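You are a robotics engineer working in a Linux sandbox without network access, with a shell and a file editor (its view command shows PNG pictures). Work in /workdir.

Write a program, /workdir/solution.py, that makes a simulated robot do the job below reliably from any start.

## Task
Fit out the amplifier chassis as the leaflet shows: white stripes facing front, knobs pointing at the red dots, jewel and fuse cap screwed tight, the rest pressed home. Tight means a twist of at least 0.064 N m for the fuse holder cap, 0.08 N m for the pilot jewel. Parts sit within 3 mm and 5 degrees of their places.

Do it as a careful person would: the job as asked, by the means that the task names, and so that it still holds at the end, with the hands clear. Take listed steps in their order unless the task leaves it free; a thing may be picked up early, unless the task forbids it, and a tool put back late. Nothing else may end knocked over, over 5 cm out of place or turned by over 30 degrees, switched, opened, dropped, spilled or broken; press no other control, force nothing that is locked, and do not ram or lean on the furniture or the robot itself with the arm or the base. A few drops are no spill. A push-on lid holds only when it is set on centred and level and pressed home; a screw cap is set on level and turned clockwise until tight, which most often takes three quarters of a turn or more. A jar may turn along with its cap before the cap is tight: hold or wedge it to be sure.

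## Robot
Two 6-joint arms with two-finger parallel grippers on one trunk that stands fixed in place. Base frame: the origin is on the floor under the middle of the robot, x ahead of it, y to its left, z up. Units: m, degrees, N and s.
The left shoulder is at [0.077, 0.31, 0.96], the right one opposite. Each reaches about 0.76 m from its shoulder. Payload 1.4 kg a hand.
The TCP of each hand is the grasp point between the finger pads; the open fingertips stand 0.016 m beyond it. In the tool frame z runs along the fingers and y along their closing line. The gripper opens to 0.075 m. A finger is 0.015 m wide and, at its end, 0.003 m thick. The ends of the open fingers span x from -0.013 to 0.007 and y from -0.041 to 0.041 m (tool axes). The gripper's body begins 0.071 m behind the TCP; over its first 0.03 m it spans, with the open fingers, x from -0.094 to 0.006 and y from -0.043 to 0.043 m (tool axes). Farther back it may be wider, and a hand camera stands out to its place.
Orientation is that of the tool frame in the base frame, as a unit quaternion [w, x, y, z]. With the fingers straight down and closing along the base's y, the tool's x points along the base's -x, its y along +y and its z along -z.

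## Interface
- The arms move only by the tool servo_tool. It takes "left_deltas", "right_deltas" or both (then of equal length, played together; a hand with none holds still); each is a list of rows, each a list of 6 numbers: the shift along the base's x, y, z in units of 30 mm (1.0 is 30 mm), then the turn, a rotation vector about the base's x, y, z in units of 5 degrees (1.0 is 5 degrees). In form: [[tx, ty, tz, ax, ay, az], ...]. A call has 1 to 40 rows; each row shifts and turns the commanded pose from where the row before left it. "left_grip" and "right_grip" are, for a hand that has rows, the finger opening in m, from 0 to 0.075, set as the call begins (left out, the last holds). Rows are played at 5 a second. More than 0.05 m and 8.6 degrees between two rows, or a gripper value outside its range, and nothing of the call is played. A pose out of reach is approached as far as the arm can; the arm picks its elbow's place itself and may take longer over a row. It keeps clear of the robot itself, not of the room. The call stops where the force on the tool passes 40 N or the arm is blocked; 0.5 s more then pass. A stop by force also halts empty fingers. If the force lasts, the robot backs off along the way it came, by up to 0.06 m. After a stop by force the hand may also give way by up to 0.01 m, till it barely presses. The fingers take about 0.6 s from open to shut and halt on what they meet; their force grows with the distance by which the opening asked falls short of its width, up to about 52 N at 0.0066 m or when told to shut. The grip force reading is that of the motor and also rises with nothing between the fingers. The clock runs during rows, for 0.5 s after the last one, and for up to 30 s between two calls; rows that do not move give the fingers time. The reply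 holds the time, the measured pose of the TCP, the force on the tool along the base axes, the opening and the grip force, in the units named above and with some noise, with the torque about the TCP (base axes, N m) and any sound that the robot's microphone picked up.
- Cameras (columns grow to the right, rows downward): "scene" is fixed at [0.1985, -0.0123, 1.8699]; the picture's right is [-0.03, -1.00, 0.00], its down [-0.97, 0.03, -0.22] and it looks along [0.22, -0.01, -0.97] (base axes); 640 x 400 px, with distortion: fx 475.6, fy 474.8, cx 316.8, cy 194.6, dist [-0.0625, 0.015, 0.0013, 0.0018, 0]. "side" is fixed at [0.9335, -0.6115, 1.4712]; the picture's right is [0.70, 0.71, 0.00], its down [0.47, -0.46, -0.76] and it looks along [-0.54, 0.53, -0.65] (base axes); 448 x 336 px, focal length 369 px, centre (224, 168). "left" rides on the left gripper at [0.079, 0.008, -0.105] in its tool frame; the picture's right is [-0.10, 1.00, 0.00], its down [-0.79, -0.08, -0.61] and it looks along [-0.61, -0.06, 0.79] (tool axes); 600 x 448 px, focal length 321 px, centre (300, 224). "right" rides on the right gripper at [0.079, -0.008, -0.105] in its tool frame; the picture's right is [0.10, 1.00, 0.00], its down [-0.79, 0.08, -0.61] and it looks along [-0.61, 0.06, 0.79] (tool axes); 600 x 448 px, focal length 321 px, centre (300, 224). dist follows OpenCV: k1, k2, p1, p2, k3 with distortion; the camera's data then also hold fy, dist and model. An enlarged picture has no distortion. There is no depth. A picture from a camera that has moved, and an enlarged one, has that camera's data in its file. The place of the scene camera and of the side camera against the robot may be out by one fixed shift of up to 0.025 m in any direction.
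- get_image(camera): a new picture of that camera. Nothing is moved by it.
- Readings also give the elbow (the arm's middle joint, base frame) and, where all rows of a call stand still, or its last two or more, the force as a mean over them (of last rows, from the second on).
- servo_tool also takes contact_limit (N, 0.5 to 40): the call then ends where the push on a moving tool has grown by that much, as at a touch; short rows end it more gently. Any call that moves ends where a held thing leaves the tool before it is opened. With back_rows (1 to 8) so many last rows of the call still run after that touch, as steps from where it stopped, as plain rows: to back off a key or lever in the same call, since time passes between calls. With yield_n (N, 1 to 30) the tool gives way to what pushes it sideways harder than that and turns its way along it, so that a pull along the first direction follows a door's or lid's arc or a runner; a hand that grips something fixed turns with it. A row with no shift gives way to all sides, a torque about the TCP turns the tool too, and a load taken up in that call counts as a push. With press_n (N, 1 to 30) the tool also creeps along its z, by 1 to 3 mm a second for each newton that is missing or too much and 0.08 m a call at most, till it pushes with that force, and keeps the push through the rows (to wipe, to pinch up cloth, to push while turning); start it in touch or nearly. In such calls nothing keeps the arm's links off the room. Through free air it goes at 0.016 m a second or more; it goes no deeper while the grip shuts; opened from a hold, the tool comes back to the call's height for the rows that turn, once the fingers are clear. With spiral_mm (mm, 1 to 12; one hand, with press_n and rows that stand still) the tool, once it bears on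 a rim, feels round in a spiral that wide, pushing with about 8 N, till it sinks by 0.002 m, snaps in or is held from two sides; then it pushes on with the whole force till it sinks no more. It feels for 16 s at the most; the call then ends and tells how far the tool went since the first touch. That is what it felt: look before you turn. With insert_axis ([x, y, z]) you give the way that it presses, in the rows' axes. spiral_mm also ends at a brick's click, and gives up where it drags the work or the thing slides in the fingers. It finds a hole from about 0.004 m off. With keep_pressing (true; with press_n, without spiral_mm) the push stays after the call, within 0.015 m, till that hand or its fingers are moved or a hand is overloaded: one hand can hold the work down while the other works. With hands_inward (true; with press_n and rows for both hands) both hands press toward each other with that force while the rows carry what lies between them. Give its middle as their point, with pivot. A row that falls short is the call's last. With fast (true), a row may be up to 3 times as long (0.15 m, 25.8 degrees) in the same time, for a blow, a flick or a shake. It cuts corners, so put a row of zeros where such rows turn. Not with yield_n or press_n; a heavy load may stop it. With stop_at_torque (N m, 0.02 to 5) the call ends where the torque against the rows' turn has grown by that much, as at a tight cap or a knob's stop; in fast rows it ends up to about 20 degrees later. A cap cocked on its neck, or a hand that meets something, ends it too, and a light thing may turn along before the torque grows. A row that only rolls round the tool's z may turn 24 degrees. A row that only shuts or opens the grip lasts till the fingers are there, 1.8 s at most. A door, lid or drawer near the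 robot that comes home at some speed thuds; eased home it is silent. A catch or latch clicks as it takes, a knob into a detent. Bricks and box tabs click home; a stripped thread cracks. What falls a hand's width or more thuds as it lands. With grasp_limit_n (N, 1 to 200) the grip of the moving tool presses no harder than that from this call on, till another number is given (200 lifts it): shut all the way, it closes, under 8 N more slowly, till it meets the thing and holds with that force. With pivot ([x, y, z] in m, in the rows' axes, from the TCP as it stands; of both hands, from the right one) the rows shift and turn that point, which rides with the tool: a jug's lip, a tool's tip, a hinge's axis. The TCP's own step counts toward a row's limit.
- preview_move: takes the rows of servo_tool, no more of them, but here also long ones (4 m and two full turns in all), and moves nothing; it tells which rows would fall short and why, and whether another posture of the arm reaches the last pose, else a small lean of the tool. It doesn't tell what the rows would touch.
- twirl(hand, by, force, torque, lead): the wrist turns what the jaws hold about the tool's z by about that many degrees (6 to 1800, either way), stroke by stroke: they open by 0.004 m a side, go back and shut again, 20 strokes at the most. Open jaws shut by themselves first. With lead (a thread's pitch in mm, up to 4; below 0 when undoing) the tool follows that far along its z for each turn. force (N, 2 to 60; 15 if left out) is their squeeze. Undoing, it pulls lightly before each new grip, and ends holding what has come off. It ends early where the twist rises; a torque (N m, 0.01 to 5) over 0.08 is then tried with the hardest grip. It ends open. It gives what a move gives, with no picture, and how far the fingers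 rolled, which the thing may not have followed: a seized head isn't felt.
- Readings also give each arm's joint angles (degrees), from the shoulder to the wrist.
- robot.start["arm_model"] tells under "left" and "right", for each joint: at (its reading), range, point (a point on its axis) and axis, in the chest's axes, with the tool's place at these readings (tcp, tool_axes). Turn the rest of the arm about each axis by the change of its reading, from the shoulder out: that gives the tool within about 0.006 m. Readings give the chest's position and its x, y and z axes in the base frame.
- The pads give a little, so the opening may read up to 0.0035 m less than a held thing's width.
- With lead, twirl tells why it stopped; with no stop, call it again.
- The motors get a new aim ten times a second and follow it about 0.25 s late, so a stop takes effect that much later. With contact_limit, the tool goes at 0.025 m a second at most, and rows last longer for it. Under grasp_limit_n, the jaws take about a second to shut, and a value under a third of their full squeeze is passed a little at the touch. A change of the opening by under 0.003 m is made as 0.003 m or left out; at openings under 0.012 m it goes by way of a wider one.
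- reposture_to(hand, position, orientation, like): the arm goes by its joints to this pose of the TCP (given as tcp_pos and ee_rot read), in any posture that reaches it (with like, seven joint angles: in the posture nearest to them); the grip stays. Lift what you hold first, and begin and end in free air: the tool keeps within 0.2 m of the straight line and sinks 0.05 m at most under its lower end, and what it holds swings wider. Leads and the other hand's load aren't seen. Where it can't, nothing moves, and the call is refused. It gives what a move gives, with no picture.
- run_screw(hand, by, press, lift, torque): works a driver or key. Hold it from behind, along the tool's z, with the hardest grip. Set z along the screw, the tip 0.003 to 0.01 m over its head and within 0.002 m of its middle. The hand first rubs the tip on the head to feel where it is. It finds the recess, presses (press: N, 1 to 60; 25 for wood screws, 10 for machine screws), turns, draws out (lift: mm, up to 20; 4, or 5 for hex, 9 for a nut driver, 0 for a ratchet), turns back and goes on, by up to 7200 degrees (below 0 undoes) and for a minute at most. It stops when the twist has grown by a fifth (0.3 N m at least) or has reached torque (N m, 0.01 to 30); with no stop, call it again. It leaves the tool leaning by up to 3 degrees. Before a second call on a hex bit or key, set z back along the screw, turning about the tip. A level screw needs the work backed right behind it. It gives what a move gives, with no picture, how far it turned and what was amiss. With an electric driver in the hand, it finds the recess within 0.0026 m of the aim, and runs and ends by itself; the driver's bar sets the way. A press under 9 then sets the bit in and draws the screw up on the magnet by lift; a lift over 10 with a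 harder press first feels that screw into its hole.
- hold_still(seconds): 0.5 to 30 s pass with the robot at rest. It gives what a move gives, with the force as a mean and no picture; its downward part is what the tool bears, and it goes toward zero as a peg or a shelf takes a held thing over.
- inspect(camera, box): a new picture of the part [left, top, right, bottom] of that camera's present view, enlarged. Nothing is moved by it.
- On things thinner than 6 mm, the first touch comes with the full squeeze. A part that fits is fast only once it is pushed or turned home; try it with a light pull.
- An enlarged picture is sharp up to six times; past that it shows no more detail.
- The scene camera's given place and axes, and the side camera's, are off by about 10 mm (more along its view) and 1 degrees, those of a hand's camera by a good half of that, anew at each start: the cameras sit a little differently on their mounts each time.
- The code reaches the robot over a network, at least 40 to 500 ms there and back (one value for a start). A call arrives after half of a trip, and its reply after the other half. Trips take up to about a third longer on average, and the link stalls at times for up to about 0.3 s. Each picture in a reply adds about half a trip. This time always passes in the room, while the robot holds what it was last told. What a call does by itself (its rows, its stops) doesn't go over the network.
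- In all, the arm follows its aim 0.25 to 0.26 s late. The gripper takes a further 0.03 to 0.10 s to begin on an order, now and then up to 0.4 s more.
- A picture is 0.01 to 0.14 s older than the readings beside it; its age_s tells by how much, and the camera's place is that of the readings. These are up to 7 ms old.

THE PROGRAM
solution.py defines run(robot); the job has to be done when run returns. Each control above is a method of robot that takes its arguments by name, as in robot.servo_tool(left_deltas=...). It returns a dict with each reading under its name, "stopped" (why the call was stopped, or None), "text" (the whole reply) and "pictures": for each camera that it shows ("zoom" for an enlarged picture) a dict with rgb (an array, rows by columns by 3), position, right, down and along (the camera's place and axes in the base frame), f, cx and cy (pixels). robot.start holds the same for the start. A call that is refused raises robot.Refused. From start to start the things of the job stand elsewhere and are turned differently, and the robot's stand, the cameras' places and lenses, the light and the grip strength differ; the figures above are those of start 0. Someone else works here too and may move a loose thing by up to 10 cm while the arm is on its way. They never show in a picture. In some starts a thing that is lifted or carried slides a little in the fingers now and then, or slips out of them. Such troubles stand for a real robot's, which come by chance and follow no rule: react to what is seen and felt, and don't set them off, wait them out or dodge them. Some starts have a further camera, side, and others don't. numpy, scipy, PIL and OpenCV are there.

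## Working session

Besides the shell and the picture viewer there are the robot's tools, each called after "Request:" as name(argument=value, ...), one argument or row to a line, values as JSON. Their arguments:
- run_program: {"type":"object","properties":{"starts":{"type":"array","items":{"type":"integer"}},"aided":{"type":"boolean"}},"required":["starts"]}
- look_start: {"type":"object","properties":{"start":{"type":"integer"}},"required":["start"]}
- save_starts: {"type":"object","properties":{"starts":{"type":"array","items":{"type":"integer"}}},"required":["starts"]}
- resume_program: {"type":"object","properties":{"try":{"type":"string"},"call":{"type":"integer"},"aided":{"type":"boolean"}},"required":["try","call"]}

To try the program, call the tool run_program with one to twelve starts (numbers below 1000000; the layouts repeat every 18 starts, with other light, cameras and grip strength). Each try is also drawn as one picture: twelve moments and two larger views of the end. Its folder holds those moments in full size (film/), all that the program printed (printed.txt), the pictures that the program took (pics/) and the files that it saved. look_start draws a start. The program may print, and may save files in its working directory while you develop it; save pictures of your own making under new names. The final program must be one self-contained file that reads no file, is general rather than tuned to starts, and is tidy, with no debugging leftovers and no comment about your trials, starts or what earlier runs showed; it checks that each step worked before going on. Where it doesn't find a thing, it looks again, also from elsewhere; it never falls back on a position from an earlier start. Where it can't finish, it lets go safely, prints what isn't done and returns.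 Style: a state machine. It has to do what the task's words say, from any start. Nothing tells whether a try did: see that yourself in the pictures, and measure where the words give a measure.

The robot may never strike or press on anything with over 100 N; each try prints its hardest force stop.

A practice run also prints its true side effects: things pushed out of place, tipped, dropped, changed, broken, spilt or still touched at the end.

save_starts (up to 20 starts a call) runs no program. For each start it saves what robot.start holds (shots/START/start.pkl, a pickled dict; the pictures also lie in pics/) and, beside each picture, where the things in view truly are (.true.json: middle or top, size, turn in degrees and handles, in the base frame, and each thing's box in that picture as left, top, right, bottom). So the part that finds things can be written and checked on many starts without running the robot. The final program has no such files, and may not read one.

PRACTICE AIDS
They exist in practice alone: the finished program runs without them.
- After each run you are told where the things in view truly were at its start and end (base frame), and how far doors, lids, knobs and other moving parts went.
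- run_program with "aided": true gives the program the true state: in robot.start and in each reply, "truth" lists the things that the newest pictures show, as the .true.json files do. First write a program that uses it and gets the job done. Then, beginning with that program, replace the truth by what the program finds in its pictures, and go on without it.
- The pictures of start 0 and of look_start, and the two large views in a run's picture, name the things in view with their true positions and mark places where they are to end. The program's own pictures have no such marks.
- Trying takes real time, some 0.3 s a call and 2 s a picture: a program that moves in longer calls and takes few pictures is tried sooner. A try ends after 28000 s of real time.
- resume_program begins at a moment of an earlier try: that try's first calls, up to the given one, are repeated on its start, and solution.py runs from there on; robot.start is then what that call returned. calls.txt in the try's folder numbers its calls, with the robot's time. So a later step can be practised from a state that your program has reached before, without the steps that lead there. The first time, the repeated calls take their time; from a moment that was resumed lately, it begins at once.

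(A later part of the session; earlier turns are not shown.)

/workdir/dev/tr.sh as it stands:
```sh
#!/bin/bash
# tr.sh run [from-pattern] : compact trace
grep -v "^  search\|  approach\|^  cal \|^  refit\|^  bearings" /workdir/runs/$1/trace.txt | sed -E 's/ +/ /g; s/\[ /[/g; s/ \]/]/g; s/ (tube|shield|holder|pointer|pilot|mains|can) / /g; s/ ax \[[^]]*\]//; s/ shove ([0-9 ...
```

```bash
cd /workdir; ls runs | tail -12; wc -l src/*.py; dev/tr.sh 026_start25 | cut -c1-200 | head -150
```

```text
025_start0
025_start19
025_start22
025_start24
025_start25
025_start26
026_start0
026_start19
026_start20
026_start22
026_start25
026_start29
   119 src/00_head.py
   136 src/10_kin.py
   209 src/20_view.py
   105 src/30_room.py
   158 src/40_parts.py
   257 src/45_sight.py
   304 src/50_robot.py
   199 src/55_bench.py
   154 src/58_hold.py
   195 src/60_plan.py
   429 src/70_job.py
  2265 total
== calibrate capacitor #0 t=0
== survey capacitor #50 t=84
 drift 63 [[-0.2, -0.0], [-0.1, -0.0]]
== choose capacitor #57 t=84
 seen capacitor [-101.8 345.1 -11.8] e0.30 c1.00 s1.00 moved [0.2 -0.1 0.2] 1d ERR [0.2 0.1 0.2] tilt 1/0 yaw -88.0
plan capacitor [-102. 345. -12.] left slant 21 tool [-0. 0. 37.] roll 0.00 start 0.05 total 0.21 direct
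== pick capacitor #58 t=84
 seen capacitor [-100.8 346.7 -11.8] e0.37 c0.67 s1.00 moved [1.3 1.5 0.2] 2d ERR [1.2 1.7 0.2] tilt 1/0 yaw -88.0
 grip 32.9 of 34.8 off [0.3 0.7 -0.3 -0. -0.1 -0.]
== seat capacitor #66 t=113
 held capacitor [-14.7 127.9 72.7] e0.27 c0.41 s0.97 moved [-2.2 0. 0.9] 2d ERR [0.3 0.9 0.7] tilt 2/2 yaw -113.0
 felt [-0.2 -0.2 10.]
 held capacitor [-12.1 124.3 50.] e0.29 c0.43 s0.95 moved [0. -0.1 -0.] 0d ERR [-0.1 -0.7 0.] tilt 0/0 yaw -112.0
 felt [0.3 1.2 11.4]
 held capacitor [-11. 126. 51.4] e0.30 c0.49 s0.96 moved [0.5 -0.4 -0.] 1d ERR [1. 1. 0.4] tilt 0/1 yaw -112.0
 felt [0.4 -1. 10.3]
 held capacitor [-11.9 124. 50.5] e0.28 c0.47 s0.97 moved [-0.5 0.2 0.2] 0d ERR [0.1 -1. 0.5] tilt 0/0 yaw -112.0
 felt [4.9 -0.9 13.1]
 held capacitor [-7.3 124. 52.9] e0.28 c0.44 s0.96 moved [-0.1 0.1 -0.1] 0d ERR [0.7 1. 0.9] tilt 0/1 yaw -112.0
 felt [-2.8 0.3 12.7]
 held capacitor [-14.4 125.5 52.6] e0.25 c0.34 s0.99 moved [-0.2 0.2 0.] 1d ERR [-0.4 0.5 0.6] tilt 1/1 yaw -112.0
!! Trouble the part does not go in #116
== recover capacitor #116 t=181
== put_down capacitor #118 t=188
!! Trouble something is in the hand's way #123
== recover capacitor #123 t=194
== survey capacitor #125 t=196
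 drift 63 [[-0.2, -0.0], [-0.1, -0.0]]
== choose capacitor #133 t=200
 seen capacitor [-102.1 345.2 -11.3] e0.29 c0.82 s1.00 moved [0. -0.2 0.7] 1d ERR [-0.1 0.2 0.7] tilt 0/0 yaw -98.0
plan capacitor [-102. 345. -12.] left slant 21 tool [-0. 0. 37.] roll 0.00 start 0.05 total 0.21 direct
== pick capacitor #134 t=200
 seen capacitor [-100.6 346.6 -12.] e0.39 c0.63 s1.00 moved [1.2 0.6 -0.] 2d ERR [1.4 1.6 -0.] tilt 1/0 yaw -98.0
 grip 32.9 of 34.8 off [0.1 0.3 -1. -0. 0.1 0.]
== seat capacitor #144 t=213
 held capacitor [-14.7 122.4 74.4] e0.30 c0.45 s0.94 moved [-1.3 -0.4 1.8] 1d ERR [0.3 -0.6 0.4] tilt 1/2 yaw -117.0
 felt [0.9 0.1 10.8]
 held capacitor [-10.5 125.1 50.7] e0.33 c0.48 s0.95 moved [0.2 -0.1 -0.1] 0d ERR [1.5 0.1 0.7] tilt 0/1 yaw -115.0
 felt [1.2 0.7 10.4]
 held capacitor [-10.6 125.3 50.3] e0.33 c0.42 s0.97 moved [-0.2 -0.1 -0.1] 1d ERR [1.4 0.3 0.3] tilt 1/1 yaw -115.0
 felt [-1. -6.3 12.5]
 held capacitor [-12.5 118.4 52.5] e0.34 c0.40 s0.97 moved [0.1 0. -0.] 1d ERR [1.5 0.4 0.5] tilt 0/0 yaw -116.0
 felt [4.2 -1.9 12.4]
 held capacitor [-7.7 123.3 52.3] e0.31 c0.45 s0.95 moved [-0.2 0.1 0.1] 2d ERR [1.3 0.3 0.3] tilt 0/1 yaw -116.0
 felt [-2.1 -0.3 12.6]
 held capacitor [-13.5 124.5 52.5] e0.33 c0.47 s0.95 moved [0.2 -0. -0.] 1d ERR [0.5 0.5 0.5] tilt 0/0 yaw -115.0
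!! Trouble the part does not go in #194
== recover capacitor #194 t=281
== put_down capacitor #196 t=287
== survey capacitor #204 t=297
 drift 64 [[-0.2, -0.0], [-0.1, -0.0]]
== choose capacitor #212 t=300
 seen capacitor [-102.8 344.7 -11.6] e0.30 c0.82 s1.00 moved [0.1 0. 0.4] 1d ERR [0.2 0.7 0.4] tilt 1/0 yaw -91.0
plan capacitor [-103. 345. -12.] left slant 21 tool [-0. 0. 37.] roll 0.00 start 0.05 total 0.21 direct
== pick capacitor #213 t=300
 seen capacitor [-101.5 345.6 -12.] e0.40 c0.69 s1.00 moved [1.1 0.5 0.] 1d ERR [1.5 1.6 0.] tilt 1/0 yaw -91.0
 grip 32.9 of 34.8 off [2.3 0.4 -0.2 0.2 -0.2 -0.1]
== seat capacitor #222 t=313
 held capacitor [-14.6 123. 72.9] e0.30 c0.48 s0.98 moved [-3.9 0.2 1.2] 3d ERR [-0.6 1. 0.9] tilt 2/1 yaw -115.0
 felt [-1.2 1.2 10.3]
 held capacitor [-12.8 126.2 50.3] e0.30 c0.40 s0.97 moved [0.2 -0.1 -0.] 1d ERR [-0.8 1.2 0.3] tilt 1/1 yaw -114.0
 felt [-0.7 0.9 10.7]
 held capacitor [-12.3 126. 50.7] e0.33 c0.41 s0.97 moved [-0.1 0.1 -0.] 0d ERR [-0.3 1. 0.7] tilt 1/1 yaw -114.0
 felt [0.7 -2.5 12.6]
 held capacitor [-10.4 121.8 52.7] e0.29 c0.45 s0.95 moved [0.6 -0.4 -0.1] 0d ERR [0.6 0.8 0.7] tilt 0/0 yaw -115.0
 felt [3.8 -0.3 13.]
 held capacitor [-8. 125.3 52.8] e0.29 c0.46 s0.97 moved [-0.3 0.5 0.] 0d ERR [0. 0.3 0.8] tilt 0/0 yaw -115.0
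 felt [-1.8 -1. 12.5]
 held capacitor [-13.2 123.3 52.6] e0.29 c0.45 s0.96 moved [0.3 -0.3 -0.1] 0d ERR [-0.2 1.3 0.6] tilt 0/0 yaw -115.0
!! Trouble the part does not go in #272
== recover capacitor #272 t=380
== put_down capacitor #274 t=387
!! Trouble something is in the hand's way #279
== recover capacitor #279 t=393
== survey capacitor #281 t=395
 drift 64 [[-0.2, -0.0], [-0.1, -0.0]]
== choose capacitor #289 t=399
 seen capacitor [-101.3 343.8 -11.7] e0.30 c0.84 s1.00 moved [0.2 0.1 0.3] 1d ERR [0.7 0.8 0.3] tilt 1/0 yaw -92.0
plan capacitor [-102. 344. -12.] left slant 21 tool [-0. 0. 37.] roll 0.00 start 0.05 total 0.21 direct
== pick capacitor #290 t=399
 seen capacitor [-100. 344.6 -12.] e0.40 c0.73 s1.00 moved [1.1 0.4 0.] 1d ERR [2. 1.6 0.] tilt 1/0 yaw -92.0
 grip 32.9 of 34.8 off [0.4 0.5 1.1 -0. -0. 0.1]
== seat capacitor #298 t=412
 held capacitor [-11.2 123. 76.4] e0.27 c0.51 s0.95 moved [-2.3 -0.1 -0.3] 2d ERR [-0.2 1. 0.4] tilt 2/1 yaw -115.0
 felt [-0.4 1. 9.9]
 sink 1.5 N [-0.4 1.5 9.2]
 sink 1.5 N [-0.3 1.3 9.2]
 sink 4 N [-0.7 1. 8.3]
 sink 4 N [-0.8 1. 7.]
 sink 4 N [-0.6 1.2 7.4]
 sink 8 N [-1.2 1.5 4.3]
 sink 8 N [-1.1 1.6 3.5]
 sink 8 N [-1.3 1.6 3.7]
 held capacitor [-10.6 125.9 43.] e0.27 c0.42 s0.97 moved [2.4 -0.8 -0.4] 1d ERR [2.4 0.9 -3.] tilt 1/1 yaw -114.0
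== inspect capacitor #321 t=443
 seated capacitor [-11.7 125.3 45.8] e0.34 c0.63 s1.00 moved [0.3 0.3 3.8] 2d ERR [1.3 0.3 -0.2] tilt 2/2 yaw -114.0
 stripe 1.18 at -22.0
 angle -24.6
== fasten capacitor #324 t=444
 stroke 25 of 25 left slant 21 [-0. 0. 37.]
 grip 33.8 of 34.8 off [1.9 0.3 0.3 0. -0.1 0.]
 twist left 0.6
 shove 16 [-0. 5.9 3.6 5.7 -0.3 0.1] room 22
 pressed z 3.5
 shove 21 [-0. 7.7 4.7 7.5 -0.3 0.2] room 23
 >>> # 336 ['heard: snap']
 pressed z -0.4
== inspect capacitor #338 t=466
 seated capacitor [-11.6 124.3 41.7] e0.32 c0.49 s1.00 moved [0.4 -0.7 -1.8] 2d ERR [0.4 0.3 0.7] tilt 2/1 yaw -90.0
 stripe 0.98 at 5.5
 angle 1.3
== tick_off capacitor #341 t=468
== survey bulb #341 t=468
 drift 64 [[-0.2, -0.0], [-0.1, -0.0]]
== choose bulb #349 t=472
 seen bulb [-135.3 -334.6 -38.] e0.43 c0.99 s0.87 moved [0. -0. 0.] 0d ERR [-0.3 0.4 0.] tilt 0/0 yaw -88.0
plan bulb [-135. -335. -38.] right slant 42 tool [-7. 0. 27.] roll 0.00 start 0.66 total 1.58 direct
== pick bulb #350 t=472
 seen bulb [-135.8 -333.8 -37.6] e0.49 c0.91 s0.73 moved [-0.6 0.4 0.4] 0d ERR [-0.8 1.2 0.4] tilt 0/0 yaw -88.0
 grip 10.5 of 12.0 off [-0.3 -0.7 -0.5 0. 0. 0.1]
== seat bulb #360 t=487
 held bulb [-60.9 75.5 45.7] e0.44 c-0.53 s0.85 moved [0.3 1. 0.8] 1d ERR [0.1 -0.5 -0.3] tilt 1/2 yaw -4.0
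 felt [-0.6 -0.1 2.8]
 held bulb [-62.2 74.8 15.1] e0.37 c-0.79 s0.64 moved [0.4 -0. -0.3] 0d ERR [-0.2 -0.2 0.1] tilt 0/1 yaw -4.0
== fasten bulb #373 t=506
 shove 16 [0.1 6.9 4.2 11.3 0.7 0.2] room 19
 pressed z 1.7
 shove 21 [0.2 8.8 4.9 10.9 1.1 0.3] room 20
 >>> # 375 ['heard: snap']
 pressed z 0.7
== tick_off bulb #377 t=512
== survey jewel #377 t=512
 drift 64 [[-0.2, -0.0], [-0.1, -0.0]]
== choose jewel #386 t=522
 seen jewel [-194.2 -361.3 -25.9] e0.21 c0.61 s1.00 moved [-0. -0. 0.1] 0d ERR [-0.2 0.7 0.1] tilt 0/0 yaw -88.0
plan jewel [-194. -361. -26.] left slant 70 tool [-1. 0. 20.] roll 0.00 start 0.18 total 1.11 direct
== pick jewel #387 t=522
 seen jewel [-194.7 -363.6 -26.1] e0.56 c0.77 s0.95 moved [-0.2 -1.6 -0.1] 1d ERR [-0.7 -1.6 -0.1] tilt 1/0 yaw -88.0
 grip 22.3 of 20.6 off [0.3 0.6 -2.3 0.7 -0. -0.2]
== seat jewel #396 t=540
 held jewel [-60. 69.9 47.7] e0.43 c0.19 s0.97 moved [-0.5 -0.8 2.8] 4d ERR [0. 0.9 -0.3] tilt 3/1 yaw -47.0
 felt [-0. 0.3 5.6]
 held jewel [-61.7 75.2 21.3] e0.34 c0.15 s0.93 moved [0.3 -0.1 -0.] 0d ERR [0.3 0.2 -1.7] tilt 0/0 yaw -47.0
== screw jewel #411 t=564
 stroke -180 of -1120 left slant 21 [-3. -2. 29.]
 grip 20.5 of 20.6 off [-0.1 0.2 2. -0.3 0.3 0.]
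 screwed 180 M [-0.02, -0.37, 0.04] [0.6 1.7 1.]
 screwed 360 M [0.01, -0.41, 0.07] [-0.1 0.2 1.3]
 screwed 540 M [0.05, -0.2, 0.04] [0.2 -0. 3.]
 screwed 720 M [0.02, -0.07, 0.05] [-0.3 0. 1.1]
```

```bash
cd /workdir; cat src/70_job.py
```

```text
# ---------------------------------------------------------------------------------------------
# The job
# ---------------------------------------------------------------------------------------------

TOLERANCE = 2.8 * DEG
THREAD = 1120 * DEG  # a little more than it takes; the rest is lost as the part slips in the fingers
PATIENCE = 80


class Job:
    """The state machine: each state is a method that does one step, checks it and returns the next state."""

    def __init__(self, robot):
        self.robot, self.lettering, self.bench = robot, Lettering(), Bench()
        self.scene, self.arms = FixedCamera(robot, "scene"), [Arm(robot, side) for side in SIDES]
        self.grasps = {kind: Grasps.of(kind) for kind in COUNTS}
        self.calibrated = False
        self.plan = None  # how the next part is to be held, where it is to go, and whether that is its socket
        self.hold = None  # set while fingers are at a part
        self.taken_from = None
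        self.unseen = None  # places that are yet to be searched for a lost part
        self.stripe_seen = False

    @property
    def socket(self):
        """The socket that is next in the leaflet."""
        return next((socket for socket in self.bench.sockets if not socket.done), None)

    def run(self):
        state, socket, steps = self.calibrate, None, 0
        while self.socket and steps < PATIENCE:
            steps, socket = steps + 1 if self.socket is socket else 0, self.socket
            trace(f"== {state.__name__} {socket.kind.name} #{self.robot.n} t={self.robot.t:.0f}")  #DEV
            try:
                state = state()
            except (Trouble, self.robot.Refused) as trouble:  #DEV
                trace(f"!! {type(trouble).__name__} {trouble} #{self.robot.n}")  #DEV
                state, steps = self.recover, steps + 3  #DEV
            except (Trouble, self.robot.Refused):
                state, steps = self.recover, steps + 3
        self.finish()

    # Moving and looking

    def other(self, arm):
        return self.arms[1 - self.arms.index(arm)]

    def obstacles(self, arm):
        return self.bench.solids() + self.other(arm).solids()

    def park(self, arm):
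        if not arm.parked:
            arm.move(arm.rest, self.obstacles(arm))

    def reach(self, arm, tool, opening):
        """Brings the fingers to a little way before a pose."""
        self.park(self.other(arm))
        arm.move(arm.model.motor_angles(tool @ shift(z=-STANDOFF)), self.obstacles(arm), opening=opening)

    def vantage(self, arms, points, toward, distances=(.2, .36)):
        """Takes one of these arms to where its camera sees the points, if possible from the direction `toward`."""
        target, solids, options = points.mean(0), self.bench.solids(), []
        for arm in arms:
            q, eyes = arm.outlooks(target, distances, self.obstacles(arm), count=12000)
            costs = length(unit(eyes - target) - toward) ** 2 + .08 * np.abs(q - arm.q).max(1)
            balls = self.other(arm).balls(self.other(arm).q)
            for index in np.argsort(costs)[:60]:
                options.append((costs[index] + 1.5 * hidden(points, eyes[index], solids, balls).mean(), arm, q[index]))
        for _, arm, q in sorted(options, key=lambda option: option[0])[:20:4]:
            route = arm.route(q, self.obstacles(arm))
            if route:
                arm.follow(route)
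                return arm
        raise Trouble("no place to look from")

    def take_bearings(self, arm):
        """Corrects an arm's model by the lettering, as far as its camera sees that."""
        view = arm.camera.shoot(self.lettering.points)
        before = arm.tool  #DEV
        arm.sight(view, self.lettering.refine(view, (.005, .02), False))
        trace(f"  bearings {arm.side} {len(arm.model.sightings)}", (gap(before, arm.tool) / np.repeat([MM, DEG], 3)).round(1))  #DEV

    def picture(self, camera, view):
        balls = [carry_balls(arm.tool, finger_balls(arm.width)) if arm.camera is camera else arm.balls(arm.q) for arm in self.arms]
        return Picture(view, camera.white, np.vstack(balls))

    def close_up(self, camera, kind, pose):
        return self.picture(camera, camera.shoot(np.vstack([solid.corners(.012) for solid in kind.solids(pose)])))

    def study(self, part, camera):
        """Fits a loose part anew with one more close picture; tells where that one alone has it, if anywhere."""
        kind, picture = part.kind, self.close_up(camera, part.kind, part.pose)
        part.pictures = part.pictures[-1:] + [picture]
        match = self.bench.refit(part, part.pictures)
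        record("refit", kind, part.pose, match, part.pictures)  #DEV
        seen = fit(kind, match.pose, np.diag([1.5 * MM] * 3 + [1.5 * DEG] * 3), [picture], self.bench.solids(part), rounds=3)
        record("seen", kind, match.pose, seen, [picture])  #DEV
        if plausible(seen):
            part.pose = match.pose
            return seen.pose
        if seen.share > .4:
            self.bench.ghosts.append((kind, part.pose))
            part.moved(None)
        return part.pose

    def study_held(self, observer):
        """Corrects the hold by what the cameras of both hands show of the part."""
        hold, kind, solids = self.hold, self.hold.part.kind, self.bench.solids()
        pictures = [self.close_up(arm.camera, kind, hold.pose) for arm in (hold.arm, observer)]
        spread = np.diag([3 * MM, .6 * MM, 3 * MM, 1.5 * DEG, 5 * DEG, 1.5 * DEG]) @ np.kron(np.eye(2), hold.arm.tool[:3, :3].T)
        guesses = [hold.pose] + [kind.flipped(hold.pose)] * (kind is SHIELD)
        match = max((fit(kind, guess, spread, pictures, solids, colour=30, rounds=5) for guess in guesses), key=lambda found: found.score)
        record("held", kind, hold.pose, match, pictures, spread=spread, tool=hold.arm.tool, solids=solids)  #DEV
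        if sharp(match):
            hold.tool = invert(match.pose) @ hold.arm.tool

    def release(self):
        self.hold.let_go(self.bench.solids(self.hold.part))
        self.hold = None

    def grip_in_socket(self, angle, force=200):
        """Takes hold of the part in the socket to turn it by an angle; tells how much of that one stroke does."""
        part = self.socket.part
        hold, stroke = plan_stroke(self.arms, self.grasps[part.kind], part, angle, self.bench)
        trace(f"  stroke {stroke / DEG:.0f} of {angle / DEG:.0f} {hold.arm.side} slant {np.degrees(np.arccos(-hold.tool[2, 2])):.0f}", (hold.tool[:3, 3] / MM).round())  #DEV
        self.reach(hold.arm, part.pose @ hold.tool, hold.opening(part.pose, self.bench.solids(part)))
        self.hold = hold
        hold.close_in(part.pose, force)
        return stroke

    def calibrate_arm(self, arm):
        """Looks at the lettering from postures that differ as much as they can."""
        middle, visited = np.array([-.03, 0, 0]), []
        while len(arm.model.sightings) < 9:
            if len(visited) > 15:
                raise Trouble("a hand's camera does not find the chassis")
            count = len(arm.model.sightings)
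            solids = [LEAFLET.moved(shift(x=-.02)), Solid.box((-300, -700, -58), (250, 700, 65 if count else 90))]
            q, eyes = arm.outlooks(middle, (.18, .36) if count else (.27, .36), solids, (12 * DEG, 24 * DEG) if count else (5 * DEG, 12 * DEG))
            steepness = unit(eyes - middle)[:, 2]
            apart = np.array([length((q - other) * (1, 1, 1, 1, 1, .6)) for other in visited or [arm.rest]])
            if count:
                merits = np.minimum(apart.min(0), .05 + .3 * count) - .25 * apart[-1] - (steepness < .35)
            else:
                merits = np.minimum(apart.min(0), .4) + 2 * steepness - .2 * np.abs(q[:, 4:]).sum(1)
            visited.append(q[np.argmax(merits)])
            arm.move(visited[-1], solids)
            before = arm.tool  #DEV
            view = arm.camera.shoot(self.lettering.points) if count else arm.camera.take(arm.camera.whole.centre, 1.05)
            found = self.lettering.refine(view, (.015, .05)) if count else None
            arm.sight(view, found or self.lettering.locate(view, .3, np.arange(-8, 9, 4) * DEG, [.92, 1, 1.08], (.03, .1)))
            trace(f"  cal {arm.side} {len(arm.model.sightings)}", (visited[-1] / DEG).round(), (gap(before, arm.tool) / np.repeat([MM, DEG], 3)).round(1))  #DEV
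        arm.move(arm.rest, solids)

    # The states

    def calibrate(self):
        """Ties the scene camera and both arms to the chassis."""
        for arm in self.arms:
            arm.follow([arm.rest])
        if not self.scene.register(self.lettering):
            raise Trouble("the scene camera does not find the chassis")
        base = self.scene.robot_base()
        for arm in self.arms:
            arm.model = ArmModel(base @ arm.origin, arm.model.nominal_mount)
            self.calibrate_arm(arm)
            base[:3, 3] += (arm.model.base - arm.model.nominal_base)[:3, 3]
        self.calibrated = True
        return self.survey

    def survey(self):
        """Sees from above where the loose parts are now."""
        for arm in sorted(self.arms, key=lambda arm: not arm.route(arm.rest, self.obstacles(arm))):
            self.park(arm)
        view = self.scene.map(TRAY, (-.3, -.62), (.16, .62), 1000)
        drift = self.lettering.drift(view)
        if drift is not None:
            self.scene.pose, view = invert(drift) @ self.scene.pose, view.at(invert(drift) @ view.pose)
            for known in (self.bench, *(arm.model for arm in self.arms)):
                known.reframe(invert(drift))
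        picture = self.picture(self.scene, view)
        self.bench.find_trays(picture)
        self.bench.update(picture)
        self.bench.find_clutter(picture)
        return self.inspect if self.socket.part else self.choose

    def choose(self):
        """Plans how to bring a part to the socket."""
        kind = self.socket.kind
        for part in self.bench.loose(kind):
            if part.pose is not None and not part.pictures:
                self.study(part, self.scene)
        parts = [part for part in self.bench.loose(kind) if part.pose is not None]
        if not parts:
            return self.look_around
        self.unseen = None
        for part in parts:
            if self.socket.holds(part.pose):
                self.socket.take(part, part.pose)
                return self.inspect
        self.plan = plan_carry(self.arms, self.grasps[kind], parts, self.socket, self.bench)
        return self.pick if self.plan else self.drag

    def look_around(self):
        """Seeks a lost part with a hand's camera, first in the places that the scene camera does not see."""
        if self.unseen is None or not len(self.unseen):
            first, self.unseen, self.bench.ghosts = self.unseen is None, self.bench.places(), []
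            view = self.scene.outline()
            blind = hidden(self.unseen, view.eye, self.bench.solids()) | ~view.shows(self.scene.raw_pixels(self.unseen), 8)
            self.unseen = self.unseen[blind] if first and blind.any() else self.unseen
        near = length(self.unseen[:, None] - self.unseen) < .09
        near = near[np.argmax(near.sum(1))]
        points, self.unseen = self.unseen[near], self.unseen[~near]
        for arm in self.arms:
            self.park(arm)
        arm = self.vantage(self.arms, points, UP, (.25, .42))
        picture = self.picture(arm.camera, arm.camera.take(arm.camera.whole.centre, 1.05))
        view = picture.view
        self.unseen = self.unseen[~view.shows(view.project(self.unseen), 40) | (length(self.unseen - view.eye) > .45)
                                  | hidden(self.unseen, view.eye, self.bench.solids(), picture.balls)]
        for part in self.bench.loose(self.socket.kind):
            match = self.bench.search(part, picture)
            record("search", part.kind, None, match, [picture])  #DEV
            if match:
                part.moved(match.pose)
                self.study(part, arm.camera)
        return self.choose

    def drag(self):
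        """Pulls a part that the fingers can't get round out into the open, if a closer look shows no other way."""
        kind = self.socket.kind
        part = next(part for part in self.bench.loose(kind) if part.pose is not None)
        if len(part.pictures) < 2:
            self.study(part, self.vantage(self.arms, kind.middle(part.pose)[None] + UP * 1.2 * kind.radius, UP).camera)
            return self.choose
        plan = plan_drag(self.arms, self.grasps[kind], part, self.bench)
        part.moved(part.pose)
        if not plan:
            raise Trouble("no way to get at the part")
        arm, tool, pull = plan
        self.reach(arm, tool, 0)
        try:
            slack = arm.approach(tool, tool[:3, 2], (.036, .023, .011, 0))
            arm.settle(tool)
            arm.glide(shift(*pull) @ tool, .03, slack)
        finally:
            part.moved(None)
            arm.glide(arm.tool @ shift(z=-STANDOFF))
        return self.survey

    def pick(self):
        """Takes the part up, if a look from the hand shows it to be where the plan has it."""
        hold, _, direct = self.plan
        arm, part, planned = hold.arm, hold.part, hold.part.pose
        opening = hold.opening(planned, self.bench.solids(part))
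        self.reach(arm, planned @ hold.tool, opening)
        pose = self.study(part, arm.camera)
        if pose is None:
            return self.survey
        change = gap(planned @ hold.tool, part.pose @ hold.tool)
        if length(change[:3]) > 5 * MM or length(change[3:]) > 7 * DEG:
            return self.choose
        self.hold, self.taken_from = hold, part.pose
        part.moved(part.pose)
        hold.close_in(pose)
        part.moved(None)
        part.failures = []
        if not hold.lift(LIFT):
            part.moved(self.taken_from)
            raise Trouble("the part stayed behind")
        return self.seat if direct else self.put_down

    def put_down(self):
        """Sets the part down, to take it anew."""
        hold, target = self.hold, self.plan[1]
        hold.arm.move(hold.angles(shift(z=LIFT) @ target), self.obstacles(hold.arm), hold.load)
        hold.part.moved(target)
        hold.arm.approach(target @ hold.tool, -UP, (.02, .011, .004, 0, -.002))
        self.release()
        return self.survey

    def seat(self):
        """Puts the part into its socket, under the eye of the other hand."""
        hold, socket, seat = self.hold, self.socket, self.plan[1]
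        arm, hover = hold.arm, shift(z=socket.rim - socket.free + HOVER)
        arm.move(hold.angles(hover @ seat), self.obstacles(arm), hold.load)
        side = unit(arm.tool[:3, 1] * (1, 1, 0))
        side *= np.sign(side @ (self.other(arm).model.base - seat)[:3, 3])
        points = carry(hold.pose, [(0, 0, z) for z in np.linspace(0, socket.kind.length, 6)])
        observer = self.vantage([self.other(arm)], points, unit(side + .45 * UP), (.22, .42))
        self.take_bearings(observer)
        self.study_held(observer)
        for offset in MM * np.array([(0, 0), (0, 2), (0, -2), (3, 0), (-3, 0)]):
            seat = plan_release(hold, socket, self.bench.solids())
            if seat is None:
                raise Trouble("the part can't go in as it is held")
            arm.move(hold.angles(hover @ seat), self.obstacles(arm), hold.load)
            hold.feel(shift(z=socket.rim - socket.free) @ seat, offset)
            trace("  felt", (hold.pose[:3, 3] - seat[:3, 3] * (1, 1, 0)).round(4) / MM)  #DEV
            if hold.pose[2, 3] < max(socket.rim - 2.5 * MM, (socket.rim + socket.free) / 2):
                hold.sink(seat)
            self.study_held(observer)
            if socket.holds(hold.pose) or not hold.lift(socket.rim + HOVER - hold.pose[2, 3]):
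                break
        if not socket.holds(hold.pose):
            raise Trouble("the part does not go in")
        socket.take(hold.part, hold.pose)
        aligned = socket.kind is not KNOB or abs(heading(hold.pose)) < 8 * DEG
        if socket.kind in (*STRIPES, *THREADED, FUSE) or hold.slant > 60 * DEG or not aligned:
            self.release()
        return self.inspect if socket.kind in STRIPES else self.screw if socket.kind in THREADED else self.fasten

    def inspect(self):
        """Looks from the front how the part sits in its socket."""
        socket, part, kind = self.socket, self.socket.part, self.socket.kind
        points = carry(socket.pose(socket.home), [(-kind.radius - MM, 0, z) for z in np.linspace(.012, min(kind.length, .035), 3)])
        arm = self.vantage(self.arms, points, unit(np.array([-1, 0, 2 if kind is KNOB else .7])))
        self.take_bearings(arm)
        picture, solids = self.close_up(arm.camera, kind, part.pose), self.bench.solids(part)
        spread = np.diag([.4 * MM, .4 * MM, 2 * MM, DEG, DEG, 8 * DEG if kind is KNOB else 0])
        match = fit(kind, part.pose, spread, [picture], solids)
        record("seated", kind, part.pose, match, [picture], solids=solids)  #DEV
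        if len(part.failures) > (3 if sharp(match) else 0):
            socket.part, socket.fast, part.failures = None, False, []
            part.moved(None)
            return self.survey
        angle = heading(match.pose) if kind is KNOB else 0
        if kind in STRIPES:
            stripe = stripe_turn(kind, match.pose, picture, solids)
            self.stripe_seen = stripe is not None
            angle = wrap(heading(match.pose) + stripe) if self.stripe_seen else 140 * DEG
        trace(f"  angle {angle / DEG:.1f}")  #DEV
        part.pose = socket.pose((match.pose[2, 3] + socket.home) / 2) @ turn(2, angle)
        socket.fast &= match.pose[2, 3] < socket.home + (1.5 if kind in THREADED else 2.2) * MM
        if socket.fast and abs(angle) < TOLERANCE:
            return self.tick_off
        return self.screw if kind in THREADED else self.fasten

    def fasten(self):
        """Turns the part to face the right way and, once it does, presses it home."""
        socket, part = self.socket, self.socket.part
        keyed = socket.kind in STRIPES or socket.kind is KNOB
        angle = -heading(part.pose) if keyed else 0
        socket.play = np.clip(socket.play + angle * np.sign(socket.turned), 0, 10 * DEG)
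        stroke = angle if self.hold else self.grip_in_socket(angle + np.sign(angle) * socket.play)
        socket.turned = stroke * socket.fast
        if abs(stroke) > .5 * DEG:
            self.hold.twist(part.pose, stroke)
            part.pose = part.pose @ turn(2, stroke - np.sign(stroke) * socket.play)
        if socket.kind is FUSE:
            self.hold.press([12])
            socket.fast = True
        elif not socket.fast and abs(angle - stroke) < 5 * DEG and (self.stripe_seen or socket.kind not in STRIPES):
            socket.fast = self.hold.press() or self.hold.stays_put()
            if not socket.fast:
                part.failures.append(self.hold.arm.tool)
        self.release()
        return self.tick_off if socket.fast and not keyed and socket.kind is not FUSE else self.inspect

    def screw(self):
        """Turns the part clockwise, stroke by stroke, down its whole thread and on till it stands the twist."""
        socket, pose = self.socket, self.socket.part.pose
        stroke = self.grip_in_socket(-THREAD, SCREW_GRIP)
        hold, at, tries = self.hold, 0, 0
        while not socket.fast and tries < 4:
            if at or socket.turned >= THREAD:
                hold.arm.grip(hold.opening(pose, self.bench.solids(hold.part)))
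                hold.swing(pose, at, 0)
                hold.arm.grip(0, SCREW_GRIP)
            if not hold.gripping:
                raise Trouble("the fingers missed the part")
            if socket.turned < THREAD:
                at = max(stroke, socket.turned - THREAD - DEG)
                hold.swing(pose, 0, at, 2)
                socket.turned -= at
            else:
                socket.fast, tries = hold.resists(pose, stroke), tries + 1
                at = stroke / 2 + wrap(heading(hold.pose) - heading(pose) - stroke / 2)
            trace(f"    screwed {socket.turned / DEG:.0f} M", hold.arm.reply[hold.arm.side + "_wrist_torque"], (hold.pose[:3, 3] - pose[:3, 3]).round(4) / MM)  #DEV
        self.release()
        return self.inspect

    def tick_off(self):
        self.socket.done, self.bench.ghosts = True, []
        return self.survey

    def recover(self):
        """Gets the hands clear after a step has gone wrong; a part that is still held is put down."""
        hold = self.hold
        if not self.calibrated:
            return self.calibrate
        if hold and hold.part.pose is None and hold.gripping:
            socket, foot = self.socket, hold.pose[:3, 3]
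            over = np.hypot(*foot[:2] - (socket.x, socket.y)) < .02
            if hold.lift(max(.025, over * (socket.rim + HOVER - foot[2]))) or not over:
                self.park(self.other(hold.arm))
                target = plan_release(hold, None, self.bench.solids())
                self.plan = hold, self.taken_from if target is None else target, False
                return self.put_down
        if hold:
            self.release()
        for arm in self.arms:
            if not arm.route(arm.rest, self.obstacles(arm)):
                arm.glide(shift(z=.03) @ arm.tool)
        return self.survey

    def finish(self):
        """Leaves the hands empty and clear, and tells what is not done."""
        state = self.recover
        for _ in range(6):
            try:
                state = state()
                if state not in (self.recover, self.put_down):
                    for arm in self.arms:
                        self.park(arm)
                    break
            except (Trouble, self.robot.Refused):
                state = self.recover
        if self.hold:
            with suppress(Trouble, self.robot.Refused):
                self.hold.arm.play([np.r_[-.01 * UP, 0, 0, 0]] * 40, contact_limit=8)
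            with suppress(Trouble, self.robot.Refused):
                self.release()
        undone = [socket.kind.name for socket in self.bench.sockets if not socket.done]
        print("Not done: " + ", ".join(undone) if undone else "The chassis is fitted out.")


def run(robot):
    Job(robot).run()
```

```bash
cd /workdir; cat src/58_hold.py src/55_bench.py
```

```text
# ---------------------------------------------------------------------------------------------
# Handling a part
# ---------------------------------------------------------------------------------------------

STANDOFF = .05
LIFT = .035
HOVER = .021
SCREW_GRIP, SCREW_TORQUE = 30, .11


@dataclass
class Hold:
    """An arm and the pose of its tool in the frame of a part, which is that wide between the fingers."""
    arm: Arm
    part: Part
    tool: np.ndarray
    width: float
    slack: np.ndarray = 0.0

    @property
    def pose(self):
        """Where the part is while the arm holds it so."""
        return self.arm.tool @ invert(self.tool)

    @property
    def load(self):
        return carry_balls(invert(self.tool), self.part.kind.balls)

    @property
    def slant(self):
        """The angle between the fingers and the part's axis."""
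        return np.arccos(np.clip(-self.tool[2, 2], -1, 1))

    @property
    def gripping(self):
        return self.arm.opening == 0 and -4 * MM < self.arm.width - self.width < 3 * MM

    def angles(self, poses):
        """The motor angles that hold the part at these poses."""
        return self.arm.model.motor_angles(poses @ self.tool)

    def opening(self, pose, solids):
        """The opening that leaves the fingers as much room from the part at a pose as from what is round it."""
        margins = np.array([12, 10, 8, 6, 4.5, 3]) * MM
        room = clearance(carry_balls(pose @ self.tool, finger_balls(self.width + margins)), solids)
        return min(self.width + margins[np.argmax(np.minimum(room, margins / 2))], .075)

    def close_in(self, pose, force=200):
        """Brings the open fingers round the part at a pose and shuts them."""
        tool = pose @ self.tool
        self.part.failures.append(tool)
        self.arm.approach(tool, tool[:3, 2], (.036, .023, .011, 0))
        if self.arm.settle(tool) < 4 * MM:
            self.arm.grip(0, force)
        trace(f"  grip {self.arm.width / MM:.1f} of {self.width / MM:.1f} off", (gap(tool, self.arm.tool) / np.repeat([MM, DEG], 3)).round(1))  #DEV
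        if not self.gripping:
            raise Trouble("the fingers missed the part")
        self.part.failures.pop()

    def lift(self, height):
        """Raises the hand; tells whether the part came along."""
        start = self.arm.tool
        self.arm.glide(shift(z=height) @ start)
        return self.arm.tool[2, 3] > start[2, 3] + 8 * MM and self.gripping

    def let_go(self, solids):
        if self.arm.opening == 0:
            self.width = max(self.width, self.arm.width + MM)
        self.arm.grip(max(self.opening(self.pose, solids), self.arm.opening))
        self.arm.glide(self.arm.tool @ shift(z=-STANDOFF), .09)

    def bear(self, poses, forces, **options):
        """Leads the part through poses while it bears with these forces on whatever it meets."""
        rows = zip(self.angles(poses), np.broadcast_to(forces, (len(poses), 3)), poses[:, :3, 3])
        aims = [q + self.slack + self.arm.give(q, force, point) for q, force, point in rows]
        self.arm.play(self.arm.steps_through(aims), **options)

    def axes(self, pose):
        """Level directions at a pose: away from the arm's base, and across that."""
        out = unit((pose - self.arm.model.base)[:3, 3] * (1, 1, 0))
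        return out, np.cross(UP, out)

    def feel(self, rim, offset):
        """Rubs the part lightly to and fro on the rim of its socket, so that it drops in."""
        out, across = self.axes(rim)
        start = shift(*out * (offset[0] - 3 * MM) + across * offset[1]) @ rim
        self.slack = self.arm.approach(start @ self.tool, -UP, (.013, .007, .0035))
        sweep, zigzag = np.r_[0, 0, np.linspace(0, 6, 17)], np.r_[0, 0, [7, 7, -7, -7] * 4, 0]
        places = MM * (np.outer(sweep, out) + np.outer(zigzag, across))
        self.bear(shift(*places.T) @ start, np.outer(np.r_[0, .5, np.ones(17)], -UP))
        places = MM * (np.outer([2, -2, 2, -2, 0, 0], across) - np.outer([.5, 1, 1.5, 2, 2.5, 2.5], UP))
        self.bear(frame(rim[:3, :3], self.pose[:3, 3] + places), -UP)

    def sink(self, seat):
        """Wriggles the part down toward its seat, bearing harder where it sticks."""
        across = self.axes(seat)[1]
        for force in (1.5, 4, 8):
            last = np.inf
            while MM < (height := self.pose[2, 3] - seat[2, 3]) < last - .5 * MM:
                last, step = height, np.clip(height / 6, MM, 3 * MM)
                places = (self.pose[:3, 3] + seat[:3, 3] + UP * height) / 2 - np.outer([1, 2, 3], UP * step)
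                self.bear(frame(seat[:3, :3], places), np.outer([.4, -.4, 0], across) - UP * force)
                trace(f"    sink {force} N", (self.pose[:3, 3] - seat[:3, 3] * (1, 1, 0)).round(4) / MM)  #DEV

    def swing(self, pose, start, end, force=0.0, **options):
        """Turns the hand about the axis of the part at a pose, from one angle to another, bearing down on it."""
        turns = np.linspace(start, end, int(abs(end - start) / (8 * DEG)) + 2)[1:]
        self.bear(pose @ turn(2, turns), -UP * force, **options)

    def twist(self, pose, angle):
        """Turns the part from its pose by just that angle."""
        start, end = 0, angle
        for _ in range(3):
            self.swing(pose, start, end, 1)
            start, end = end, end + wrap(heading(pose) + angle - heading(self.pose))
            trace(f"    twist left {(end - start) / DEG:.1f}")  #DEV
            if abs(end - start) < .8 * DEG:
                return

    def resists(self, pose, stroke):
        """Turns the part on till its twist rises; tells whether it did so at once."""
        try:
            self.swing(pose, 0, stroke, 2, stop_at_torque=SCREW_TORQUE)
        except Stopped as stop:
            trace(f"    stopped at {wrap(heading(self.pose) - heading(pose)) / DEG:.0f}", stop)  #DEV
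            return "torque" in str(stop) and abs(wrap(heading(self.pose) - heading(pose))) < 25 * DEG
        return False

    def press(self, forces=(16, 21, 26, 31, 36, 41)):
        """Pushes the part down, harder each time; tells whether it snapped in."""
        q, foot, snaps = self.arm.q, self.pose[:3, 3], self.arm.snaps
        for force in forces:
            try:
                self.arm.shove(q, force, foot)
            except Stopped as stop:  #DEV
                trace("    stopped", stop)  #DEV
                break  #DEV
            except Stopped:
                break
            trace(f"    pressed z {self.pose[2, 3] / MM:.1f}")  #DEV
            if self.arm.snaps > snaps:
                break
        return self.arm.snaps > snaps

    def stays_put(self):
        """Whether the part stands a light pull; it is set back down in any case."""
        pose, self.slack = self.pose, 0.0
        self.bear(np.array([pose] * 3), UP * 4)
        rise = self.pose[2, 3] - pose[2, 3]
        self.bear(np.array([pose] * 3), -UP * 2)
        trace(f"    pull rise {rise / MM:.1f}")  #DEV
        return rise < 3 * MM and self.gripping


# ---------------------------------------------------------------------------------------------
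# The bench: where everything is
# ---------------------------------------------------------------------------------------------

# Where a part's foot is when it stands in a hole of the left or the right tray, in that tray's frame.
TRAY_HOLES = {
    RECTIFIER: [(0, x, y, 5) for x in (94, 14) for y in (-45, 45)],
    POWER: [(0, x, y, 5) for x in (94, 14) for y in (-45, 45)],
    CAPACITOR: [(0, x, y, 6) for x in (94, 14) for y in (-45, 45)],
    PREAMP: [(0, -75.5, y, 10) for y in (-60, 0, 60)],
    FUSE: [(1, -25.4, 60, 5)],
    BULB: [(1, -25.4, -20, 7)],
}
COUNTS = {CAPACITOR: 1, RECTIFIER: 1, POWER: 2, SHIELD: 3, JEWEL: 1, KNOB: 3, PREAMP: 3, CAP: 1, BULB: 1, FUSE: 1}


@dataclass(eq=False)
class Part:
    """One part, with the close pictures that show it where it is and the tool poses that failed to take it.

    It has no pose while it is carried or lost.
    """
    kind: Kind
    pose: np.ndarray = None
    pictures: list = field(default_factory=list)
    failures: list = field(default_factory=list)

    def moved(self, pose):
        self.pose, self.pictures = pose, []


@dataclass(eq=False)
class Socket:
    """Where a part goes, and how high its foot is as it meets the rim, when it may be let go and when it is home.

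    It is `fast` once the part has snapped in or has been screwed tight, and `done` once that has been checked.
    `turned` is how far the part has been screwed in or was last twisted, and `play` how much of a twist gets lost.
    """
    kind: Kind
    x: float
    y: float
    rim: float
    free: float
    home: float
    part: Part = None
    fast: bool = False
    done: bool = False
    turned: float = 0.0
    play: float = 0.0

    def pose(self, height):
        return shift(self.x, self.y, height)

    def holds(self, pose):
        """Whether a part at that pose is in the socket."""
        return upright(pose) and pose[2, 3] < (self.rim + self.free) / 2 and np.hypot(*pose[:2, 3] - (self.x, self.y)) < 3 * MM

    def take(self, part, pose):
        self.part, self.turned, part.failures = part, 0.0, []
        part.moved(self.pose(self.home + MM) @ turn(2, heading(pose)))


def leaflet():
    """The sockets in the order of the leaflet."""
    steps = [(RECTIFIER, OCTAL_SOCKETS[:1], 12.5, 2, 1), (POWER, OCTAL_SOCKETS[1:3], 12.5, 2, 1),
             (PREAMP, NOVAL_SOCKETS, 9, 3, 2), (SHIELD, NOVAL_SOCKETS, 56, 3, 1),
             (BULB, [PILOT], 10, 2, 1), (FUSE, [FUSE_HOLDER], 10, -4, -12), (CAPACITOR, OCTAL_SOCKETS[3:], 12.5, 2, 1),
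             (JEWEL, [PILOT], 10, 7, 4), (CAP, [FUSE_HOLDER], 10, 7, 4), (KNOB, SHAFTS, 13.5, 4, 3)]
    return [Socket(kind, *MM * np.array([*place, *heights])) for kind, places, *heights in steps for place in places]


def plausible(match):
    """Whether a match is good enough to tell that a part is there."""
    return match.share > .3 and match.edges > .08 and match.edges + .3 * match.colours > .2


def sharp(match):
    """Whether a match is good enough to place a part that is known to be there."""
    return match.share > .15 and match.edges > .11


class Bench:
    def __init__(self):
        self.trays = [shift(-.097, .305 * side, TABLE) for side in SIDES.values()]
        self.parts = [Part(kind) for kind, count in COUNTS.items() for _ in range(count)]
        self.sockets = leaflet()
        self.clutter, self.ghosts = [], []

    def loose(self, kind=None):
        """The parts, or those of one kind, that are in no socket."""
        seated = [socket.part for socket in self.sockets]
        return [part for part in self.parts if part not in seated and kind in (None, part.kind)]

    @property
    def floors(self):
        return [Solid.box((-137.5, -92.5, 0), (137.5, 92.5, 16), tray) for tray in self.trays] + [PLATE]

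    def part_solids(self, but=None):
        parts = [part for part in self.parts if part is not but and part.pose is not None]
        return [solid for part in parts for solid in part.kind.solids(part.pose)]

    def solids(self, but=None):
        """Everything but one part."""
        return CHASSIS + self.floors[:2] + self.clutter + self.part_solids(but)

    def reframe(self, motion):
        """Takes what is not on the chassis over into another frame."""
        self.trays, self.ghosts = [motion @ tray for tray in self.trays], []
        for part in self.loose():
            part.moved(None if part.pose is None else motion @ part.pose)

    def find_trays(self, picture):
        for index, tray in enumerate(self.trays):
            for reach in (1, 10):
                spread = reach * np.diag([.005, .005, 0, 0, 0, .015])[[0, 1, 5]]
                match = fit(TRAY_KIND, tray, spread, [picture], CHASSIS, colour=30, rounds=6)
                if match.edges > .22:
                    self.trays[index] = match.pose
                    break

    def bare(self, picture):
        """A mask of where the picture shows the table, the trays or the top plate, if not a part still sought."""
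        view = picture.view
        mask = np.zeros(picture.shown.shape, np.float32)
        view.paint(mask, TABLE_TOP.top(), 1)
        for floor in self.floors:
            view.paint(mask, floor.corners(1.5 * MM), 0)
            view.paint(mask, floor.top(), 1)
        labels = [Solid.box((-137, -52, 16), (-118, 52, 16), tray) for tray in self.trays]
        sheets = [LEAFLET.moved(shift(y=y)) for y in (-.035, .035)]
        for solid in FITTINGS + sheets + labels + self.part_solids():
            view.paint(mask, solid.corners(MM), 0)
        for *centre, radius in picture.balls:
            if view.depth(centre) > .05:
                cv2.circle(mask, view.project(centre).astype(int), int(1.2 * radius * view.focal / view.depth(centre)), 0, -1)
        return mask * picture.shown

    def find_clutter(self, picture):
        """Notes whatever else lies on the table, such as the plugs of the test leads, as low boxes."""
        mask = ((picture.ground < .2) & (self.bare(picture) > 0)).astype(np.uint8)
        for floor in self.floors:
            picture.view.paint(mask, floor.corners(8 * MM), 0)
        mask = cv2.morphologyEx(mask, cv2.MORPH_OPEN, np.ones((9, 9), np.uint8))
        self.clutter = []
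        for outline in cv2.findContours(mask, cv2.RETR_EXTERNAL, cv2.CHAIN_APPROX_SIMPLE)[0]:
            points = picture.view.on_level(outline[:, 0], TABLE + 5 * MM)[:, :2]
            middle, size, angle = cv2.minAreaRect(points.astype(np.float32))
            if min(size) < .02:
                self.clutter.append(Solid(shift(*middle, TABLE) @ turn(2, angle * DEG), np.r_[np.array(size) / 2, 9 * MM]))

    def search(self, part, picture):
        """The best match in the picture for a part whose pose is not known."""
        kind, solids = part.kind, self.solids()
        options = [fit_resting(kind, guess, [picture], solids, self.floors)
                   for guess in candidates(kind, picture, self.bare(picture), self.floors)]
        holes = [self.trays[tray] @ shift(*MM * np.array(place)) for tray, *place in TRAY_HOLES.get(kind, ())]
        for hole in holes:
            match = judge(kind, hole, [picture], solids, blur=MM)
            if match.share > .3 and match.colours > -.1:
                match = fit(kind, hole, freedom(kind, hole, .5 * MM, 0), [picture], solids, rounds=2)
                if plausible(match):
                    match.score += .03
                    options = [other for other in options if length(other.pose[:2, 3] - hole[:2, 3]) > .015] + [match]
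        self.options = options  #DEV
        options = [match for match in options if plausible(match) and not self.refuted(kind, match.pose)]
        return max(options, key=lambda match: match.score, default=None)

    def refuted(self, kind, pose):
        return any(other is kind and length(kind.middle(pose) - kind.middle(ghost)) < kind.radius for other, ghost in self.ghosts)

    def update(self, picture):
        """Forgets the loose parts that the picture does not show where they were, and seeks all that are lost."""
        for part in self.loose():
            if part.pose is not None:
                match = judge(part.kind, part.pose, [picture], self.solids(part), blur=MM)
                if match.share > .5 and not plausible(match):
                    trace(f"  gone {part.kind.name} e{match.edges:.2f} c{match.colours:.2f} s{match.share:.2f}")  #DEV
                    part.moved(None)
        for part in self.loose():
            if part.pose is None:
                match = self.search(part, picture)
                part.moved(match and match.pose)
                record("search", part.kind, None, match, [picture])  #DEV

    def refit(self, part, pictures):
        """The match of a loose part near its pose, be it in a hole of a tray or resting on something."""
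        kind, pose, solids = part.kind, part.pose, self.solids(part)
        if kind in TRAY_HOLES and upright(pose) and lowered(kind, pose, self.floors)[2, 3] > pose[2, 3] + 3 * MM:
            return fit(kind, pose, freedom(kind, pose, 1.5 * MM, 0), pictures, solids)
        return fit_resting(kind, pose, pictures, solids, self.floors)

    def places(self):
        """A grid of points where a loose part could lie."""
        points = np.stack(np.meshgrid(np.arange(-.26, .16, .02), np.arange(-.56, .57, .02), 0), -1).reshape(-1, 3)
        points[:, 2] = level(points, self.floors) + .012
        points = points[(points[:, 0] < .125) | (np.abs(points[:, 1]) > .2)]
        return points[clearance(np.c_[points, np.zeros(len(points))][:, None], FITTINGS) > 5 * MM]
```

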